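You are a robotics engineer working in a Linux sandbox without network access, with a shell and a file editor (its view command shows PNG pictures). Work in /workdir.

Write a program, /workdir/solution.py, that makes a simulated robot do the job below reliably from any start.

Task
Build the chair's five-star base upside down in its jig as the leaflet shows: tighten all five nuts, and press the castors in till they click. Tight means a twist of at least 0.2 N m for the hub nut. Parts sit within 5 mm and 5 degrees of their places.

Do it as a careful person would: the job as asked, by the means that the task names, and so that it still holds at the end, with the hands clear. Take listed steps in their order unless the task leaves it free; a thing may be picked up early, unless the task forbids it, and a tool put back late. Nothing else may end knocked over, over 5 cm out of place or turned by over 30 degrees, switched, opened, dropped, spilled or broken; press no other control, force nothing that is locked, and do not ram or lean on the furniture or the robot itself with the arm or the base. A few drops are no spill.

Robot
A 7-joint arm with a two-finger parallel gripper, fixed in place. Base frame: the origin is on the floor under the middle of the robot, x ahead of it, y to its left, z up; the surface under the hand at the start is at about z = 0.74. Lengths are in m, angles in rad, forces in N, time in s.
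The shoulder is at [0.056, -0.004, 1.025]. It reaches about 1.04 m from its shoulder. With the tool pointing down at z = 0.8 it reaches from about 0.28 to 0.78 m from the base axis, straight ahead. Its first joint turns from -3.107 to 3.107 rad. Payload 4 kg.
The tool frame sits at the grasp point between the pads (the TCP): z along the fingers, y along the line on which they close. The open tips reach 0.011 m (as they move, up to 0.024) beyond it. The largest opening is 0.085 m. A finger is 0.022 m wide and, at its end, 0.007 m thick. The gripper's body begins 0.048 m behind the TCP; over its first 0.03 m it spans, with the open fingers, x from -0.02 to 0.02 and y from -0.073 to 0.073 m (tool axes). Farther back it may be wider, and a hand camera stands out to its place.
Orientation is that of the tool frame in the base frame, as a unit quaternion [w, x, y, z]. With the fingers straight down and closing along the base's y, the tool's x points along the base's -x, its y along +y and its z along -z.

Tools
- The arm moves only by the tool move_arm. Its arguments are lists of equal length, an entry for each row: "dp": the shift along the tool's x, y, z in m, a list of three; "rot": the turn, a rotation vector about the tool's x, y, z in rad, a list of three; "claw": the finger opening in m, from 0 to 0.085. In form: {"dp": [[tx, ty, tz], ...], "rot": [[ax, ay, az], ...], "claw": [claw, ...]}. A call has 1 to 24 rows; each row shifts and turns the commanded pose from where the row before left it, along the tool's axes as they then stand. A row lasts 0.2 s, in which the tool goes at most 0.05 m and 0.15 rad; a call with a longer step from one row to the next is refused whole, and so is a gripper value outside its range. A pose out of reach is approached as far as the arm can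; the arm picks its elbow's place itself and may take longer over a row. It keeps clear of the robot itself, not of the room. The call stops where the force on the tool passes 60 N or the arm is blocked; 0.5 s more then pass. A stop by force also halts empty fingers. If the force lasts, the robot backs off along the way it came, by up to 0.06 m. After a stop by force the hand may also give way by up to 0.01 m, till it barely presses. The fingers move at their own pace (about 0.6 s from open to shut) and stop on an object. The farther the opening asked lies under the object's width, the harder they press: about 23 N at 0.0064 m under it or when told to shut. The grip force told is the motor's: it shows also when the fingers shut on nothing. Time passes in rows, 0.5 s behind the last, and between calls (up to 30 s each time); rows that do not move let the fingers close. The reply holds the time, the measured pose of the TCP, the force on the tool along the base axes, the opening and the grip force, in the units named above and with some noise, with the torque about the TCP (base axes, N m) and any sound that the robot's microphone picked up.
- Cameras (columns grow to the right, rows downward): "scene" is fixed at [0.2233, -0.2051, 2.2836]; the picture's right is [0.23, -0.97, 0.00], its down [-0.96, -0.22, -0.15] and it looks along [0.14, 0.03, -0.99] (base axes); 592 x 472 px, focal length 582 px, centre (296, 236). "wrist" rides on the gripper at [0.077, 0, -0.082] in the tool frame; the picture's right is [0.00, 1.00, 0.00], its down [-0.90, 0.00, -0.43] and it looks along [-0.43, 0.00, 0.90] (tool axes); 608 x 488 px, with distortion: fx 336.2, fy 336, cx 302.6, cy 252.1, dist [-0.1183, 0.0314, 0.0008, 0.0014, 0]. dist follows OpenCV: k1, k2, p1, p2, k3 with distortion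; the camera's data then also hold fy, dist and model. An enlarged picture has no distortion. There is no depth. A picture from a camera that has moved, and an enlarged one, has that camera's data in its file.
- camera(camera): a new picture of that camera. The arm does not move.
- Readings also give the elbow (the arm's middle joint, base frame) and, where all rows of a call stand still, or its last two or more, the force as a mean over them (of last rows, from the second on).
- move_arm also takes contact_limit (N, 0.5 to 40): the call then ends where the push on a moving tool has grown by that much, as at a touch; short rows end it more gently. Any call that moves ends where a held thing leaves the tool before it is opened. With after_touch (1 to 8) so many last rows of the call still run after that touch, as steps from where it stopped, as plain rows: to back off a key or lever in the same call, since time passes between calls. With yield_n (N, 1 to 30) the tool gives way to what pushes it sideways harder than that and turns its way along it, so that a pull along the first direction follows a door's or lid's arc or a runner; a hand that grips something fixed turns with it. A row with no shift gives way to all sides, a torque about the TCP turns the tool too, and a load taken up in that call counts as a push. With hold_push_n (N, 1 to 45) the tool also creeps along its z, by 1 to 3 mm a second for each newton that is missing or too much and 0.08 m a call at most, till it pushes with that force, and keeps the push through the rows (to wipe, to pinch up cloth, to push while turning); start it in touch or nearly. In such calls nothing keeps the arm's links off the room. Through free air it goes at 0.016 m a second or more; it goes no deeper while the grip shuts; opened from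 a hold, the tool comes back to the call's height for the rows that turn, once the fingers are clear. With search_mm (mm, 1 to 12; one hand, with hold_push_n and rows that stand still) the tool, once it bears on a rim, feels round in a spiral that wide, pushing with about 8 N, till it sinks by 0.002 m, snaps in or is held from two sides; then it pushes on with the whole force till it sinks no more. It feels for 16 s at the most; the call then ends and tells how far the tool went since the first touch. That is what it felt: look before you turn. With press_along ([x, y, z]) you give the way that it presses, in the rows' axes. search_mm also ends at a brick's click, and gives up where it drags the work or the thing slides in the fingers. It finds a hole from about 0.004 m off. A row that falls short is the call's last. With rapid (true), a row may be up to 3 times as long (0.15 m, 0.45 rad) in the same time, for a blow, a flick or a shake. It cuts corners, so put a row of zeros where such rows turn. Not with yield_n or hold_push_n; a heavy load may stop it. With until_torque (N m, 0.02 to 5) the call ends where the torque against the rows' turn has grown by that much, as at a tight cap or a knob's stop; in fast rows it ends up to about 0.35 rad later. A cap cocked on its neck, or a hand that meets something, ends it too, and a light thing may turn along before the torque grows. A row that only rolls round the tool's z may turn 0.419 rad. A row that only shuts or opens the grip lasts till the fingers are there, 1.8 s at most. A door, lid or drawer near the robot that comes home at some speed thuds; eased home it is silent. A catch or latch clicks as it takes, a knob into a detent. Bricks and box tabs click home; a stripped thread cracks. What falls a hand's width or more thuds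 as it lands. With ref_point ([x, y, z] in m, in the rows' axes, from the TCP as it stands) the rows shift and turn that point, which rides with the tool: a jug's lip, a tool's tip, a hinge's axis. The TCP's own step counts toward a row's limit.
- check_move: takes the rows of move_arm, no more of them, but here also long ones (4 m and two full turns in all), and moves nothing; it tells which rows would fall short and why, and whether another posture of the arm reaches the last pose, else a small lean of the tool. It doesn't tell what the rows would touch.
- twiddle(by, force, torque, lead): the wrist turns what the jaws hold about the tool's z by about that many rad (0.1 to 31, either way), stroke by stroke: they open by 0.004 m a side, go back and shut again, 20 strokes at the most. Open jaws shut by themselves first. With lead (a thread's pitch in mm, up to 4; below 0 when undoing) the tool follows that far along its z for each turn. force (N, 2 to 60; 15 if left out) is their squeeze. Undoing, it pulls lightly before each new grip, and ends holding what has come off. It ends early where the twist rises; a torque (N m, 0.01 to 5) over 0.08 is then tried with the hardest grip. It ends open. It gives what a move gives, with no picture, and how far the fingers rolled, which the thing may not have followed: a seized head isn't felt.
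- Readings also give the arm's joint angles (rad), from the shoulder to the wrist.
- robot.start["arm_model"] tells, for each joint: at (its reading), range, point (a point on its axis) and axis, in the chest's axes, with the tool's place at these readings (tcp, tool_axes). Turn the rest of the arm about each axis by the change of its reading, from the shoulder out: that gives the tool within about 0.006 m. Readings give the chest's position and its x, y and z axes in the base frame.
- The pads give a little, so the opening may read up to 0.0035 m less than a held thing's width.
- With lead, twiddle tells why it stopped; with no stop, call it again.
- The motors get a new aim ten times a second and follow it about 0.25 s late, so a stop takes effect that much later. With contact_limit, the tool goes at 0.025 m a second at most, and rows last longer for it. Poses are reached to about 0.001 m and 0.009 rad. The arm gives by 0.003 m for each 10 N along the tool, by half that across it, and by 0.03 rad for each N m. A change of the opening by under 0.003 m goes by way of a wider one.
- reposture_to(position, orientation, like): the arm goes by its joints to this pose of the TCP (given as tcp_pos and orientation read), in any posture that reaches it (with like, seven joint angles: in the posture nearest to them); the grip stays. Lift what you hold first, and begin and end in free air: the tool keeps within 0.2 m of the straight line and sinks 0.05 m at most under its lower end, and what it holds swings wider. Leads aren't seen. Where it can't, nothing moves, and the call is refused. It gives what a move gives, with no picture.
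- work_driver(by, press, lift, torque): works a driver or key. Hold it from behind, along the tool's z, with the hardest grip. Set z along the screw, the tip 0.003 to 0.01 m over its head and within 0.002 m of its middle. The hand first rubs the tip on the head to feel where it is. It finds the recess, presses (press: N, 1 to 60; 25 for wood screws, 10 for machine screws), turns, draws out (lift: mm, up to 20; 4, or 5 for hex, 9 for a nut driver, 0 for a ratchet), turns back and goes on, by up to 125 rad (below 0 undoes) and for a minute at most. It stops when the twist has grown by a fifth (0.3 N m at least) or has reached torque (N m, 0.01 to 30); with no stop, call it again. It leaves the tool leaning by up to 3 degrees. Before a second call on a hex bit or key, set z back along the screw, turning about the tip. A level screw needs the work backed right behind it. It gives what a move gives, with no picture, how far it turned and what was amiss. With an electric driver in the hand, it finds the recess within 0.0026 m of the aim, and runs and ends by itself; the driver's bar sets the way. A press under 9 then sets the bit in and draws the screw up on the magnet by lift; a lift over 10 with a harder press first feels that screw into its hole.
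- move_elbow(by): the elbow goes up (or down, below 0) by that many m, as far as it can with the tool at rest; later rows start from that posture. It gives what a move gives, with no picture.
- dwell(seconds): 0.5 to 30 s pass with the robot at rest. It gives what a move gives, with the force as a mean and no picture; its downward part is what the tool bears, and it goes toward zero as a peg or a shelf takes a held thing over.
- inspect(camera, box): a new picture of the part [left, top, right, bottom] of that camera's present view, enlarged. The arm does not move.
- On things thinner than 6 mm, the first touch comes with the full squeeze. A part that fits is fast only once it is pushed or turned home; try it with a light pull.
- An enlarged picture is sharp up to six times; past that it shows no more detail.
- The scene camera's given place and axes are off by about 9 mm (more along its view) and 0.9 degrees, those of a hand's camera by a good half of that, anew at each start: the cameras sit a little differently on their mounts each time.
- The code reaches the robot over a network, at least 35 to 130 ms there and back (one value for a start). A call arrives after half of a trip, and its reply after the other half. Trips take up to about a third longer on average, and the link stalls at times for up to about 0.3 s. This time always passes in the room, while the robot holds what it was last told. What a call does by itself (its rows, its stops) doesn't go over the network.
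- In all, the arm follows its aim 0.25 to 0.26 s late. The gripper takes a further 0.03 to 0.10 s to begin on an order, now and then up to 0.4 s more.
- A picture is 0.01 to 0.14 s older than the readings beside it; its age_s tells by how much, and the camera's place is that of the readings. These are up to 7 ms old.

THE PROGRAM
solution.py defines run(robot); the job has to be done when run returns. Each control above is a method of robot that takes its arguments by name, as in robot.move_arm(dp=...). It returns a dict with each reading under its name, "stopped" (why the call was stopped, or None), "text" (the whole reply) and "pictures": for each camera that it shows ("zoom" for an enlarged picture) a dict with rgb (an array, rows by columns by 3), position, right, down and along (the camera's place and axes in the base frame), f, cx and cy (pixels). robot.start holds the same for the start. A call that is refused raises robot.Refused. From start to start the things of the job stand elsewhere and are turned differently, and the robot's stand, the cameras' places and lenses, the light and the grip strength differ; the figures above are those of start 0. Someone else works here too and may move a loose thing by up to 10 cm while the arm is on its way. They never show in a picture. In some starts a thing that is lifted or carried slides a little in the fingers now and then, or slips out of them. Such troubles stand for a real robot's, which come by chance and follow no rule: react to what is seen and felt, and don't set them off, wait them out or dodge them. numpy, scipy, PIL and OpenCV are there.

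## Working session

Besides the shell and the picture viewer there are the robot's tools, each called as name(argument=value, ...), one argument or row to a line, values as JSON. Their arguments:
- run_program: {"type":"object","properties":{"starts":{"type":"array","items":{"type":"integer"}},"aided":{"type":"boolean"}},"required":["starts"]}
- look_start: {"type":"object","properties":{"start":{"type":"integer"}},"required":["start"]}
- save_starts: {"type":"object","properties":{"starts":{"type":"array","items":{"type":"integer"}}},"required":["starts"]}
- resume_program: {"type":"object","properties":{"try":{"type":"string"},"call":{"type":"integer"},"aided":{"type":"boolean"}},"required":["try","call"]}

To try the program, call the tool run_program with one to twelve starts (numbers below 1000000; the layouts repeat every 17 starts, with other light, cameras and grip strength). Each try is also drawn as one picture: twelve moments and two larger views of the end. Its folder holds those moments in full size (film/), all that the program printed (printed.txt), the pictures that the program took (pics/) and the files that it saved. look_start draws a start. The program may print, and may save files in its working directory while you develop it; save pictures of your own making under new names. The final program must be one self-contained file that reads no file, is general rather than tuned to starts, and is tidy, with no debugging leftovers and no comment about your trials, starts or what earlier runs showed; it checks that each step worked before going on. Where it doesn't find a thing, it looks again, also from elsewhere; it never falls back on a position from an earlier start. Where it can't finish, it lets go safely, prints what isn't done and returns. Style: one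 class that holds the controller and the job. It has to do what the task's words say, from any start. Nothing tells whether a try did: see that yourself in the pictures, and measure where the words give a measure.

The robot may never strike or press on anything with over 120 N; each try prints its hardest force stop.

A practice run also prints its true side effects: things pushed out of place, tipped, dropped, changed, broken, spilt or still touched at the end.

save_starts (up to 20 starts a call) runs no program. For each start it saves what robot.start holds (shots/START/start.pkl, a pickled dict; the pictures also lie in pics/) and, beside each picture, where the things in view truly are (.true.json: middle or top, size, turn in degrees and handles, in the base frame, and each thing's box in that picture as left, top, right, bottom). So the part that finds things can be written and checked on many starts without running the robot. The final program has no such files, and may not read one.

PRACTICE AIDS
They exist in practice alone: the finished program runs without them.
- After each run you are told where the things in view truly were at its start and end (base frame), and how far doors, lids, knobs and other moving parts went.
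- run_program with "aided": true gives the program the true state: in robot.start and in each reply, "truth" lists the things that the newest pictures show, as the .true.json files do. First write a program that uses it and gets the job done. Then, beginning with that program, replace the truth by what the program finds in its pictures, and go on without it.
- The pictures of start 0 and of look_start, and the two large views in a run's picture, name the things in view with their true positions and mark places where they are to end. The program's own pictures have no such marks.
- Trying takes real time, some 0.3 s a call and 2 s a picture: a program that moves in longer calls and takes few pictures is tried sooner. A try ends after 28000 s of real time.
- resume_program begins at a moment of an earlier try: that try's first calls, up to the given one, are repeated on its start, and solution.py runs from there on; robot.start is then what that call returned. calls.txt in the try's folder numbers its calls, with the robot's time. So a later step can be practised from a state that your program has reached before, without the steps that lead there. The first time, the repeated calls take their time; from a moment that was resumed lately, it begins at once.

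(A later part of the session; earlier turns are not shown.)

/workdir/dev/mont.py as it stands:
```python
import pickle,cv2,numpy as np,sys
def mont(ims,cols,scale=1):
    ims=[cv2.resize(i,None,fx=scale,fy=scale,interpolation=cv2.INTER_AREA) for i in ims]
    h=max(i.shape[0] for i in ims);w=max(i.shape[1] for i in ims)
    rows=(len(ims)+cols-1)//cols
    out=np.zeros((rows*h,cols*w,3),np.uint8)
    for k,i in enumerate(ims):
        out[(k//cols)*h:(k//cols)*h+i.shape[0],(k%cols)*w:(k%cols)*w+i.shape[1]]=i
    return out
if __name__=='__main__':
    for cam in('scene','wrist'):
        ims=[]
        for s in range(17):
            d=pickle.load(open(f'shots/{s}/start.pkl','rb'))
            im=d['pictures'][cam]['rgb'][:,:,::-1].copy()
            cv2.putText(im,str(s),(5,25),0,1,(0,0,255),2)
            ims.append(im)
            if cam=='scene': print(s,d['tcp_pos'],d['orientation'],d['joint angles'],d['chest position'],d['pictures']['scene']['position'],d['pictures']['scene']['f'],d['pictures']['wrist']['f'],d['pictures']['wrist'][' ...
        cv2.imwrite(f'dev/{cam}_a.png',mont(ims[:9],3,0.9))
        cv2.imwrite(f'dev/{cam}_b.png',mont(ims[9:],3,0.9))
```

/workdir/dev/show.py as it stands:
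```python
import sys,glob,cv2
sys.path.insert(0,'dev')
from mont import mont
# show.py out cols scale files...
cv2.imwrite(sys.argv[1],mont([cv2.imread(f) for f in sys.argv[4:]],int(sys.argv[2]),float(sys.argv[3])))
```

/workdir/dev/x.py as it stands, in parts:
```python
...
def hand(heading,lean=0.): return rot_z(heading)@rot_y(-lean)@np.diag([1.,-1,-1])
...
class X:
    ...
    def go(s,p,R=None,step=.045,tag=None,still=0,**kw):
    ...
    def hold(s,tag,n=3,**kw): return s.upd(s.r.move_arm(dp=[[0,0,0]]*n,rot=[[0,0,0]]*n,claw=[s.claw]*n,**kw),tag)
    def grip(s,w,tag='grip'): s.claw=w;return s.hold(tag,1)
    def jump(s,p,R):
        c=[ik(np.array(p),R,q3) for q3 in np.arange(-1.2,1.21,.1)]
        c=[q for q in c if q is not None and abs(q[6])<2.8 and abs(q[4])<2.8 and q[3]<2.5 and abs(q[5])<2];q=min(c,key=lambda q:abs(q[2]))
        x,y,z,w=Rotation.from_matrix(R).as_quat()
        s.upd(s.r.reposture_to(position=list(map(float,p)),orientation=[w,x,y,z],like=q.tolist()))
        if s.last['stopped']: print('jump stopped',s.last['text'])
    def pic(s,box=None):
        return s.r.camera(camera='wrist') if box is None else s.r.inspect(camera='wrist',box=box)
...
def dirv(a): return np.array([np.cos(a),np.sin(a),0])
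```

resume_program(
  try="005_start0",
  call=33,
)

```text
start 0: the program ran to its end; ended at 293 s after 104 calls; force stops 0; side effects: none; picture: runs/007_start0/film.png
truly, at the start (base frame, m): base hub middle [0.717, -0.482, 0.769], turned -51.0 degrees; clamp plate middle [0.473, -0.608, 0.751], turned -92.0 degrees; chair leg middle [0.397, 0.238, 0.759], turned 87.0 degrees; chair leg middle [0.457, 0.294, 0.759], turned 92.0 degrees; chair leg middle [0.522, 0.296, 0.759], turned 93.0 degrees; chair leg middle [0.597, 0.274, 0.759], turned 92.0 degrees; chair leg middle [0.738, 0.19, 0.759], turned 117.0 degrees; hub nut middle [0.282, -0.036, 0.747], turned -74.0 degrees; twin castor middle [0.33, -0.367, 0.791], turned -5.0 degrees; hub nut middle [0.431, 0.09, 0.747], turned -83.0 degrees; twin castor middle [0.33, -0.445, 0.791], turned 0.0 degrees; hub nut middle [0.292, 0.078, 0.747], turned -107.0 degrees; twin castor middle [0.33, -0.523, 0.791], turned 5.0 degrees; hub nut middle [0.401, 0.026, 0.747], turned -83.0 degrees; twin castor middle [0.33, -0.607, 0.791], turned -5.0 degrees; hub nut middle [0.346, 0.09, 0.747], turned -101.0 degrees
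truly, at the end (base frame, m): base hub middle [0.572, -0.157, 0.781], turned -20.0 degrees; clamp plate middle [0.473, -0.608, 0.751], turned -92.0 degrees; chair leg middle [0.398, 0.241, 0.759], turned 87.0 degrees; chair leg middle [0.458, 0.299, 0.759], turned 92.0 degrees; chair leg middle [0.522, 0.3, 0.759], turned 93.0 degrees; chair leg middle [0.598, 0.28, 0.759], turned 92.0 degrees; chair leg middle [0.738, 0.19, 0.759], turned 117.0 degrees; hub nut middle [0.282, -0.036, 0.747], turned -74.0 degrees; twin castor middle [0.33, -0.367, 0.791], turned -5.0 degrees; twin castor middle [0.33, -0.445, 0.791], turned 0.0 degrees; twin castor middle [0.33, -0.523, 0.791], turned 5.0 degrees; hub nut middle [0.401, 0.026, 0.747], turned -83.0 degrees; twin castor middle [0.33, -0.607, 0.791], turned -5.0 degrees; twin castor middle [0.33, -0.685, 0.791], turned 0.0 degrees
rce': [0.1, 0.02, -2.29]}
later 83.8 [0.3923 0.1359 0.8017] F [0.5, 0.2, -1.5] T [-0.15, 0.0, -0.02] w 0.0301 22.9 {'mean force': [-0.19, -0.03, -2.26]}
   -1.9 -1.08 0.14   -4.2 -0.91 0.16   -6.0 -0.7 0.14   -7.6 -0.74 0.14   -9.8 -0.88 0.14   -11.3 -0.74 0.18   -14.2 -0.81 0.18   -16.8 -0.76 0.09   -18.4 -0.86 0.13
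grip 103.1 [0.3918 0.1372 0.7788] F [-0.5, 0.5, 0.1] T [-0.02, 0.02, -0.03] w 0.0499 0.1 {'mean force': [-0.09, -0.39, -0.37]}
grip 121.3 [0.4601 0.2125 0.7762] F [0.5, -0.1, 0.4] T [-0.2, -0.05, 0.03] w 0.0301 23.3 {'mean force': [0.08, 0.33, 0.29]}
lifted 0.02 125.6 [0.4612 0.2129 0.8007] F [-0.5, -0.3, -2.6] T [-0.17, 0.0, -0.01] w 0.0301 23.3 {'mean force': [-0.1, 0.0, -2.69]}
later 149.0 [0.4612 0.2129 0.8007] F [-1.2, 0.0, -2.6] T [-0.16, -0.05, -0.01] w 0.0301 23.2 {'mean force': [0.0, -0.06, -2.89]}
   -1.7 -2.61 -0.18   -3.6 -2.7 -0.22   -5.9 -2.8 -0.16   -8.3 -2.71 -0.16   -10.0 -2.74 -0.18   -12.1 -2.7 -0.13   -13.8 -2.56 -0.15   -15.7 -2.8 -0.17   -17.7 -2.74 -0.19
grip 168.3 [0.4607 0.2139 0.7795] F [-0.3, 0.4, 0.6] T [-0.01, -0.03, -0.02] w 0.0496 0.0 {'mean force': [-0.24, -0.06, -0.33]}
grip 176.9 [0.5218 0.2797 0.7682] F [-0.7, 1.1, -0.1] T [-0.02, -0.01, 0.01] w 0.0281 23.1 {'mean force': [0.04, 0.05, -0.08]}
lifted 0.085 181.1 [0.5234 0.2793 0.7932] F [-0.1, -0.3, -2.7] T [0.02, -0.01, 0.0] w 0.0281 22.9 {'mean force': [-0.07, 0.11, -2.58]}
later 204.5 [0.5234 0.2793 0.7932] F [0.3, -0.3, -1.6] T [0.01, 0.02, 0.03] w 0.0281 22.6 {'mean force': [-0.13, 0.07, -2.67]}
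   -2.3 -2.73 0.02   -4.6 -2.63 0.03   -6.4 -2.8 0.0   -8.0 -2.52 0.0   -9.9 -1.95 -0.04   -12.6 -1.83 -0.01   -14.1 -1.75 -0.05   -16.8 -1.91 -0.04   -18.2 -1.72 -0.02
grip 224.0 [0.5233 0.2804 0.7712] F [0.3, 0.3, -0.9] T [0.03, 0.01, 0.01] w 0.0502 0.0 {'mean force': [-0.01, 0.1, -0.54]}
grip 244.4 [0.598  0.2564 0.7757] F [-0.6, -0.9, 1.0] T [-0.03, 0.1, -0.01] w 0.0279 23.0 {'mean force': [-0.81, -0.44, 0.31]}
lifted 0.085 248.6 [0.5986 0.2574 0.8017] F [-0.6, 0.2, -2.4] T [0.02, 0.0, -0.02] w 0.0279 23.0 {'mean force': [-0.21, 0.06, -2.62]}
later 272.0 [0.5986 0.2574 0.8017] F [-0.7, 0.3, -2.3] T [-0.02, 0.04, -0.02] w 0.0279 22.6 {'mean force': [0.01, 0.06, -2.74]}
   -1.7 -2.56 0.02   -3.8 -2.87 0.03   -6.1 -2.57 0.02   -7.6 -2.8 -0.02   -10.2 -2.12 -0.04   -12.4 -2.33 -0.04   -14.7 -2.26 -0.04   -17.0 -2.33 -0.02   -18.2 -2.31 -0.02
grip 291.7 [0.5991 0.2573 0.7784] F [0.1, 0.5, 0.3] T [0.05, 0.04, 0.01] w 0.0502 0.1 {'mean force': [-0.04, -0.09, -0.46]}
```

```bash
cd /workdir; cut -c1-200 runs/007_start0/printed.txt | head -5; ls runs/007_start0/pics/*.png | tail -n 12;  python3 dev/show.py dev/v.png 3 0.7 $(ls runs/007_start0/pics/*.png | tail -n 12 | head -9)
```

```text
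grip 56.1 [0.3909 0.136  0.7759] F [0.3, 0.3, -0.3] T [0.0, 0.01, -0.04] w 0.0301 22.7 {'mean force': [0.05, -0.33, 0.32]}
lifted 0 60.3 [0.3923 0.1359 0.8017] F [0.9, -0.5, -2.2] T [-0.13, -0.01, 0.01] w 0.0301 22.4 {'mean force': [0.1, 0.02, -2.29]}
later 83.8 [0.3923 0.1359 0.8017] F [0.5, 0.2, -1.5] T [-0.15, 0.0, -0.02] w 0.0301 22.9 {'mean force': [-0.19, -0.03, -2.26]}
   -1.9 -1.08 0.14   -4.2 -0.91 0.16   -6.0 -0.7 0.14   -7.6 -0.74 0.14   -9.8 -0.88 0.14   -11.3 -0.74 0.18   -14.2 -0.81 0.18   -16.8 -0.76 0.09   -18.4 -0.86 0.13
grip 103.1 [0.3918 0.1372 0.7788] F [-0.5, 0.5, 0.1] T [-0.02, 0.02, -0.03] w 0.0499 0.1 {'mean force': [-0.09, -0.39, -0.37]}
runs/007_start0/pics/049_wrist.png
runs/007_start0/pics/052_wrist.png
runs/007_start0/pics/056_wrist.png
runs/007_start0/pics/082_wrist.png
runs/007_start0/pics/085_wrist.png
runs/007_start0/pics/089_wrist.png
runs/007_start0/pics/113_wrist.png
runs/007_start0/pics/115_wrist.png
runs/007_start0/pics/119_wrist.png
runs/007_start0/pics/143_wrist.png
runs/007_start0/pics/145_wrist.png
runs/007_start0/pics/149_wrist.png
```

View /workdir/dev/v.png

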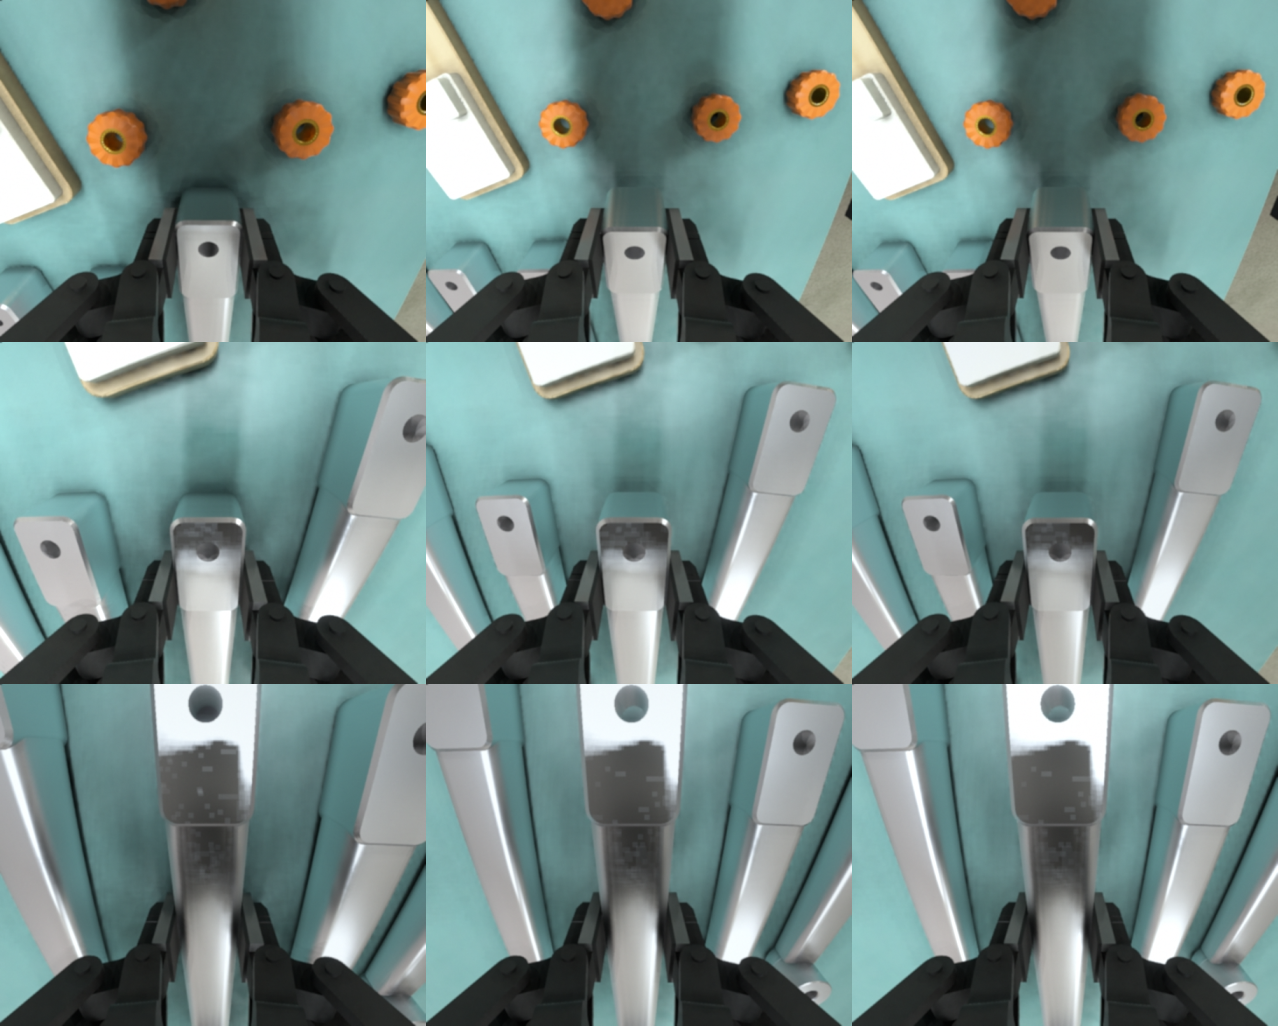

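```bash
cd /workdir; cat >> dev/x.py <<'EOF'
def servo(x,pt,local,R,steps,tol=.00025,n=8,say=True):
    errs=[]
    for dz in steps:
        x.go(pt+Z*dz-x.R@local,x.R if dz<.008 else R);e=x.p+x.R@local-pt-Z*dz;errs.append(np.round(e*1e3,1).tolist())
    for k in range(n):
        if np.hypot(*e[:2])<tol: break
        x.go(x.p-e*[1,1,0]-Z*.0001);e=x.p+x.R@local-pt-Z*dz;errs.append(np.round(e*1e3,1).tolist())
    if say: print('servo',errs)
    return e
EOF
cat dev/x.py > solution.py; cat >> solution.py <<'EOF'
def run(robot):
    x=X(robot)
    h=np.array([.39263,.13661,.74]);a=1.51668;R=hand(a+np.pi);g=h+dirv(a)*.078+Z*.028
    x.claw=.05;x.jump(g+Z*.14,R);x.go(g+Z*.06,R);x.pic();x.go(g+Z*.03,R);x.go(g+Z*.01,R);x.go(g,R);x.grip(0);x.hold('held');x.pic()
    loc=x.R.T@(h-x.p);loc[1]=0;print(loc)
    x.go(g+Z*.03,R,step=.015);x.pic();x.go(g+Z*.15,R)
    a=np.pi*.6-.02;R=hand(a+np.pi);stud=np.array([.5756,-.14955,.811])+dirv(np.pi*.6-.028)*.066;g=stud-R@loc
    x.jump(g+Z*.1,R);x.go(g+Z*.02+dirv(a)*.06,R);x.pic();x.go(g+Z*.02,R)
    servo(x,stud,loc,R,(.012,.008,.005,.002,.0007));x.pic();x.pic([202,0,405,162])
    er,et=dirv(a),dirv(a+np.pi/2)
    def say(tag):
        r=x.hold(None,6);e=x.p+x.R@loc-stud;F=np.array(r['mean force']);print(tag,np.round([e@er*1e3,e@et*1e3,e[2]*1e3],1),np.round([F@er,F@et,F[2]],2));return F
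    say('above')
    for k in range(3): x.go(x.p-Z*.002);say('in')
    c=x.p.copy()
    for d in(er,-er,et,-et):
        for k in range(10):
            x.go(x.p+d*.0004);F=say('  side')
            if F@d<-1.2: break
        x.go(c);print()
    x.pic()
EOF
```

```text
(no output)
```

resume_program(
  try="005_start0",
  call=33,
)

```text
start 0: the program ran to its end; ended at 154 s after 83 calls; force stops 0; side effects: star leg0 is still touched; picture: runs/008_start0/film.png
truly, at the start (base frame, m): base hub middle [0.717, -0.482, 0.769], turned -51.0 degrees; clamp plate middle [0.473, -0.608, 0.751], turned -92.0 degrees; chair leg middle [0.397, 0.238, 0.759], turned 87.0 degrees; chair leg middle [0.457, 0.294, 0.759], turned 92.0 degrees; chair leg middle [0.522, 0.296, 0.759], turned 93.0 degrees; chair leg middle [0.597, 0.274, 0.759], turned 92.0 degrees; chair leg middle [0.738, 0.19, 0.759], turned 117.0 degrees; hub nut middle [0.282, -0.036, 0.747], turned -74.0 degrees; twin castor middle [0.33, -0.367, 0.791], turned -5.0 degrees; hub nut middle [0.431, 0.09, 0.747], turned -83.0 degrees; twin castor middle [0.33, -0.445, 0.791], turned 0.0 degrees; hub nut middle [0.292, 0.078, 0.747], turned -107.0 degrees; twin castor middle [0.33, -0.523, 0.791], turned 5.0 degrees; hub nut middle [0.401, 0.026, 0.747], turned -83.0 degrees; twin castor middle [0.33, -0.607, 0.791], turned -5.0 degrees; hub nut middle [0.346, 0.09, 0.747], turned -101.0 degrees
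truly, at the end (base frame, m): base hub middle [0.573, -0.157, 0.781], turned -20.0 degrees; clamp plate middle [0.473, -0.608, 0.751], turned -92.0 degrees; chair leg middle [0.528, 0.011, 0.824], turned 107.0 degrees; chair leg middle [0.457, 0.294, 0.759], turned 92.0 degrees; chair leg middle [0.522, 0.296, 0.759], turned 93.0 degrees; chair leg middle [0.597, 0.274, 0.759], turned 92.0 degrees; chair leg middle [0.738, 0.19, 0.759], turned 117.0 degrees; hub nut middle [0.282, -0.036, 0.747], turned -74.0 degrees; twin castor middle [0.33, -0.367, 0.791], turned -5.0 degrees; hub nut middle [0.431, 0.09, 0.747], turned -83.0 degrees; twin castor middle [0.33, -0.445, 0.791], turned 0.0 degrees; hub nut middle [0.292, 0.078, 0.747], turned -107.0 degrees; twin castor middle [0.33, -0.523, 0.791], turned 5.0 degrees; hub nut middle [0.401, 0.026, 0.747], turned -83.0 degrees; twin castor middle [0.33, -0.607, 0.791], turned -5.0 degrees; hub nut middle [0.346, 0.09, 0.747], turned -101.0 degrees
grip 56.2 [0.3953 0.2141 0.7675] F [-0.1, 0.2, -0.8] T [0.02, -0.02, -0.01] w 0.0283 22.6 {'mean force': [0.3, -0.09, 0.1]}
held 57.4 [0.3953 0.2141 0.7675] F [0.1, 0.1, 0.4] T [-0.02, 0.0, 0.01] w 0.0283 23.2 {'mean force': [0.03, -0.04, -0.14]}
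[0.07747208 0.         0.02761121]
servo [[-0.5, -1.8, 1.2], [-0.6, 0.1, 0.2], [0.5, -0.8, 0.4], [-0.3, 0.2, -0.8], [0.8, 0.4, -0.1], [-0.1, -1.0, 0.0], [-0.4, 1.5, 0.4], [0.3, -0.7, 0.4], [0.2, -0.8, 0.5], [-0.3, 0.3, 0.8], [-0.0, 0.2, -0.1]]
above [ 0.1 -0.   0.6] [ 0.14  0.12 -2.55]
in [-0.2 -0.  -1.1] [ 0.39  0.01 -2.76]
in [-0.3  0.2 -2.9] [-0.07 -0.07 -2.74]
in [-0.5  0.2 -4.7] [-0.03 -0.11 -2.69]
  side [-0.5  0.2 -4.7] [-0.02 -0.12 -2.75]
  side [ 0.8 -0.3 -4.9] [-0.11  0.   -2.56]
  side [ 1.8 -0.4 -5.3] [-0.23  0.04 -2.7 ]
  side [ 1.8 -0.4 -5.3] [-0.04  0.07 -2.87]
  side [ 1.8 -0.4 -5.3] [-0.24  0.27 -2.78]
  side [ 1.9 -0.2 -5.3] [-2.49 -0.12 -3.2 ]

  side [-0.4  0.  -4.8] [-0.02 -0.04 -2.58]
  side [-0.4  0.  -4.8] [-0.03  0.07 -2.38]
  side [-0.6  0.3 -4.9] [ 2.18 -0.09 -2.38]

  side [-0.6  0.3 -4.5] [ 0.19  0.01 -2.56]
  side [-0.6  0.3 -4.5] [ 0.26 -0.14 -2.72]
  side [-0.6  0.3 -4.5] [-0.08 -0.02 -2.67]
  side [-0.8  1.2 -4.4] [ 0.06 -0.22 -2.76]
  side [-0.8  1.2 -4.4] [-0.19 -0.07 -2.54]
  side [-0.6  1.7 -4.3] [-0.2  -0.92 -2.69]
  side [-0.6  1.7 -4.3] [-0.04 -1.39 -2.89]

  side [-0.5  0.7 -5.2] [ 0.04 -0.04 -2.55]
  side [-0.6 -0.1 -4.8] [ 0.08  0.06 -2.48]
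  side [-0.6 -0.1 -4.8] [ 0.06 -0.07 -2.91]
  side [-0.6 -0.1 -4.8] [ 0.1  -0.03 -2.46]
  side [-0.7 -0.6 -4.6] [ 0.4   1.45 -2.73]
```

```bash
cd /workdir; ls; ls dev runs; cat dev/geo.py; cat dev/kin.py
```

```text
dev
pics
runs
shots
solution.py
start0
dev:
a1.py
base0.py
cal0.npy
cal0.py
dims1.py
dims2.py
geo.py
hubplan.py
kin.py
mont.py
scene_a.png
scene_b.png
show.py
truths.py
v.png
v1.png
v2.png
v3.png
wrist_a.png
wrist_b.png
x.py

runs:
002_start0
003_start0
004_start0
005_start0
006_start0
007_start0
008_start0
import pickle,cv2,numpy as np,sys
from scipy.optimize import least_squares
from scipy.spatial.transform import Rotation as Rot
from scipy import ndimage as ndi
class Cam:
    def __init__(s,d,cal=np.zeros(6)):
        s.d=d;s.rgb=d['rgb'];s.f=d['f'];s.fy=d.get('fy',d['f']);s.c=np.array([d['cx'],d['cy']])-.5;s.dist=d.get('dist')
        R=np.array([d['right'],d['down'],d['along']]).T;u,_,v=np.linalg.svd(R);s.R0=u@v;s.p0=np.array(d['position']);s.set(cal)
    def set(s,cal): s.R=s.R0@Rot.from_rotvec(cal[:3]).as_matrix();s.p=s.p0+s.R0@cal[3:6];return s
    def proj(s,P):
        c=(np.asarray(P)-s.p)@s.R;x=c[...,0]/c[...,2];y=c[...,1]/c[...,2]
        if s.dist is not None:
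            k1,k2,p1,p2,k3=s.dist;r=x*x+y*y;g=1+k1*r+k2*r*r
            x,y=x*g+2*p1*x*y+p2*(r+2*x*x),y*g+p1*(r+2*y*y)+2*p2*x*y
        return np.stack([x*s.f+s.c[0],y*s.fy+s.c[1]],-1)
    def ray(s,uv):
        uv=np.asarray(uv,float).reshape(-1,2)
        if s.dist is not None:
            n=cv2.undistortPoints(uv[:,None],np.array([[s.f,0,s.c[0]],[0,s.fy,s.c[1]],[0,0,1]]),np.array(s.dist))[:,0]
        else: n=(uv-s.c)/[s.f,s.fy]
        return np.c_[n,np.ones(len(n))]@s.R.T
    def hit(s,uv,z):
        r=s.ray(uv);return s.p+r*((z-s.p[2])/r[:,2])[:,None]
    def ortho(s,c,half,z,res,yaw=0):
        n=int(2*half/res);g=(np.arange(n)-(n-1)/2)*res;X,Y=np.meshgrid(g,-g)
        ca,sa=np.cos(yaw),np.sin(yaw)
        uv=s.proj(np.stack([c[0]+X*ca-Y*sa,c[1]+X*sa+Y*ca,X*0+z],-1)).astype(np.float32)
        return cv2.remap(s.rgb,uv[...,0],uv[...,1],cv2.INTER_LINEAR)
def circle(c,r,n=36,a0=0,a1=2*np.pi):
    a=a0+(np.arange(n)+.5)/n*(a1-a0);e=np.c_[np.cos(a),np.sin(a),0*a]
    return np.asarray(c)+r*e,np.c_[-e[:,1],e[:,0],0*a]
def line(a,b,n=10):
    a=np.asarray(a,float);b=np.asarray(b,float);t=(np.arange(n)+.5)[:,None]/n
    return a+t*(b-a),np.tile((b-a)/np.linalg.norm(b-a),(n,1))
def Rz(a): return Rot.from_rotvec([0,0,a]).as_matrix()
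def xf(e,R,t=0): return e[0]@R.T+t,e[1]@R.T
def cat(es): return np.vstack([e[0] for e in es]),np.vstack([e[1] for e in es])
def five(e): return cat([xf(e,Rz(k*2*np.pi/5)) for k in range(5)])
def facing(e,cam):
    N=np.c_[e[1][:,1],-e[1][:,0],0*e[1][:,0]];v=cam.p-e[0];return (N*v).sum(1)/np.linalg.norm(v,axis=1)
def measure(cam,P,T,w):
    u=cam.proj(P);t=cam.proj(P+T*1e-4)-u;t/=np.linalg.norm(t,axis=1)[:,None];n=np.c_[-t[:,1],t[:,0]]
    s=np.arange(-w-2,w+2.01,.5);g=(u[:,None]+n[:,None]*s[None,:,None]).astype(np.float32)
    if not hasattr(cam,'sm'): cam.sm=cv2.GaussianBlur(cam.rgb.astype(np.float32),(0,0),.8)
    pr=cv2.remap(cam.sm,g[...,0],g[...,1],cv2.INTER_CUBIC)
    d=np.linalg.norm(ndi.gaussian_filter1d(pr,1.2,axis=1,order=1),axis=2)
    sc=d*np.exp(-.5*(s/w)**2);sc[:,:3]=0;sc[:,-3:]=0
    pk=(d>=np.roll(d,1,1))&(d>=np.roll(d,-1,1));k=np.argmax(sc*pk,1).clip(1,len(s)-2);i=np.arange(len(u))
    a,b,c=d[i,k-1],d[i,k],d[i,k+1];off=s[k]+.5*np.clip(.5*(a-c)/np.minimum(a-2*b+c,-1e-6),-1,1)
    h,wd=cam.rgb.shape[:2];ok=(b>1.0)&(u[:,0]>w+3)&(u[:,1]>w+3)&(u[:,0]<wd-w-4)&(u[:,1]<h-w-4)
    return u+n*off[:,None],n,ok
def fitdims(model,x0,cams,ws=(10,6,4,3,2,2),fixed=(),draw=None,cols=3,sc=.85):
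    keys=[k for k in x0 if k not in fixed];x=dict(x0)
    for w in ws:
        obs=[]
        for c in cams:
            P,T,vis=model(x,c);u,n,ok=measure(c,P,T,w);obs.append((c,u,n,ok&vis))
        def res(v):
            y=dict(x);y.update(zip(keys,v))
            return np.concatenate([((c.proj(model(y,c)[0])-u)*n).sum(1)[ok] for c,u,n,ok in obs]+[(v-[x0[k] for k in keys])*100])
        s=least_squares(res,[x[k] for k in keys],loss='cauchy',f_scale=w/4,x_scale=.001);x.update(zip(keys,s.x))
    print({k:round(float(v),5) for k,v in x.items()},'med',np.median(abs(s.fun)))
    if draw:
        from mont import mont
        ims=[]
        for c in cams:
            im=np.ascontiguousarray(c.rgb[:,:,::-1]);P,T,vis=model(x,c)
            for u in c.proj(P[vis]): cv2.circle(im,tuple((u*16).round().astype(int)),14,(0,0,255),-1,cv2.LINE_AA,4)
            ims.append(im)
        cv2.imwrite(draw,mont(ims,cols,sc))
    return x
def stack(items):
    e=cat([i[0] for i in items]);return e[0],e[1],np.concatenate([np.broadcast_to(i[1],len(i[0][0])) for i in items])
def pent(ap,rc,z):
    h=(ap-rc)*np.tan(np.pi/5);c=(ap-rc)/np.cos(np.pi/5)
    return five(cat([xf(line([ap,-h,z],[ap,h,z],14),Rz(np.pi/5)),circle([c,0,z],rc,4,-np.pi/5,np.pi/5)]))
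def cylsides(c,r,z0,z1,cam,n=6):
    v=cam.p[:2]-c[:2];D=np.linalg.norm(v);a=np.arctan2(v[1],v[0]);b=np.arccos(min(1,r/D));out=[]
    for s in(1,-1):
        q=c[:2]+r*np.array([np.cos(a+s*b),np.sin(a+s*b)]);out.append(line([*q,z0],[*q,z1],n))
    return cat(out)
import json,glob
def load(run,n,cal=np.zeros(6)):
    f=glob.glob(f'runs/{run}*/pics/{n:03d}_*.json')[0];d=json.load(open(f));d['rgb']=cv2.imread(f[:-4]+'png')[:,:,::-1].copy();return Cam(d,cal)
def rrect(x0,x1,y0,y1,z,n=8,m=.004):
    return cat([line([x0+m,y0,z],[x1-m,y0,z],n),line([x1,y0+m,z],[x1,y1-m,z],n),line([x1-m,y1,z],[x0+m,y1,z],n),line([x0,y1-m,z],[x0,y0+m,z],n)])
import numpy as np
from scipy.spatial.transform import Rotation
def turn(v): return Rotation.from_rotvec(v).as_matrix()
def rot_z(a):
    c,s=np.cos(a),np.sin(a);return np.array([[c,-s,0],[s,c,0],[0,0,1.]])
def rot_y(a):
    c,s=np.cos(a),np.sin(a);return np.array([[c,0,s],[0,1.,0],[-s,0,c]])
def hand(heading,lean=0.): return rot_z(heading)@rot_y(-lean)@np.diag([1.,-1,-1])
def wrap(a): return (a+np.pi)%(2*np.pi)-np.pi
class Arm:
    def __init__(s,start):
        m=start['arm_model'];chest=np.array(start['chest position'])
        s.at=np.array(m['at']);s.low,s.high=np.array(m['range']).T
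        s.points=np.array(m['point'])+chest;s.axes=np.array(m['axis']);s.axes/=np.linalg.norm(s.axes,axis=1)[:,None]
        s.tcp=np.array(m['tcp'])+chest;s.R0=Rotation.from_matrix(np.array(m['tool_axes']).T).as_matrix()
        s.K=np.array([np.cross(np.eye(3),a) for a in s.axes]);s.K2=s.K@s.K
    def fk(s,q):
        d=(q-s.at)[:,None,None];r=np.eye(3)+np.sin(d)*s.K+(1-np.cos(d))*s.K2
        R=np.eye(3);t=np.zeros(3);A=np.zeros((7,3));P=np.zeros((7,3))
        for i in range(7):
            A[i]=R@s.axes[i];P[i]=R@s.points[i]+t;R=R@r[i];t=P[i]-R@s.points[i]
        return R@s.tcp+t,R@s.R0,A,P
if __name__=='__main__':
    import pickle
    np.set_printoptions(precision=4,suppress=True)
    for k in(0,4,15):
        a=Arm(pickle.load(open(f'shots/{k}/start.pkl','rb')))
        p,R,A,P=a.fk(np.zeros(7));print(p,R,A,P,a.low,a.high,sep='\n') if k==0 else print(p,P[1],P[5])
    for q4 in(.035,.2,.3,.4,.5,2.3,2.4,2.45,2.53):
        p,R,A,P=a.fk(np.array([0,.5,0,q4,0,1,0]));print(q4,np.linalg.norm(P[5]-[.06,0,1.0247]),np.linalg.norm(p-P[5]))
S=np.array([.06,0,1.0247]);L1,L2,L3=.4207,.3144,.3095
def ik(p,R,q3=0.,flip=False):
    w=p-L3*R[:,2]-S;c4=(w@w-L1*L1-L2*L2)/(2*L1*L2)
    if abs(c4)>1: return None
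    q4=np.arccos(c4);a=L2*np.sin(q4)*np.cos(q3);b=-L2*np.sin(q4)*np.sin(q3);c=L1+L2*c4;rho=np.hypot(w[0],w[1])
    if abs(b)>=rho: return None
    q1=np.arctan2(w[1],w[0])-np.arcsin(b/rho);q2=np.arctan2(np.sqrt(rho*rho-b*b),w[2])-np.arctan2(a,c)
    M=(rot_z(q1)@rot_y(q2)@rot_z(-q3)@rot_y(q4)).T@R@rot_z(np.pi)
    sg=-1 if flip else 1
    q6=sg*np.arccos(np.clip(M[2,2],-1,1));q5=-np.arctan2(sg*M[1,2],sg*M[0,2]);q7=np.arctan2(sg*M[2,1],-sg*M[2,0])
    return np.array([q1,q2,q3,q4,q5,q6,q7])
def tip_of(w):
    y=.037-(.0854-w)/2;return .011+np.sqrt(.0575**2-y*y)-.044
def hand_points(w):
    y0=w/2;t=tip_of(w);pts=[]
    def slab(hx,a,b,n):
        for u in np.linspace(0,1,n):
            y,z=np.array(a)*(1-u)+np.array(b)*u
            for x in np.linspace(-hx,hx,5): pts.extend([[x,y,z],[x,-y,z]])
    slab(.011,(y0,t),(y0,t-.0375),8);slab(.011,(y0+.007,t),(y0+.013,t-.033),8)
    slab(.0135,(y0+.013,t-.033),(y0+.031,t-.048),6);slab(.0135,(y0+.031,t-.048),(.07,-.085),8)
    slab(.0195,(y0+.003,t-.040),(y0+.014,t-.044),3);slab(.0195,(y0+.003,t-.040),(.01,-.07),8);slab(.0195,(y0+.014,t-.044),(.02,-.08),8)
    for z in(-.078,-.1,-.13):
        for a in np.arange(0,6.28,.3): pts.append([.04*np.cos(a),.04*np.sin(a),z])
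    return np.array(pts)
```

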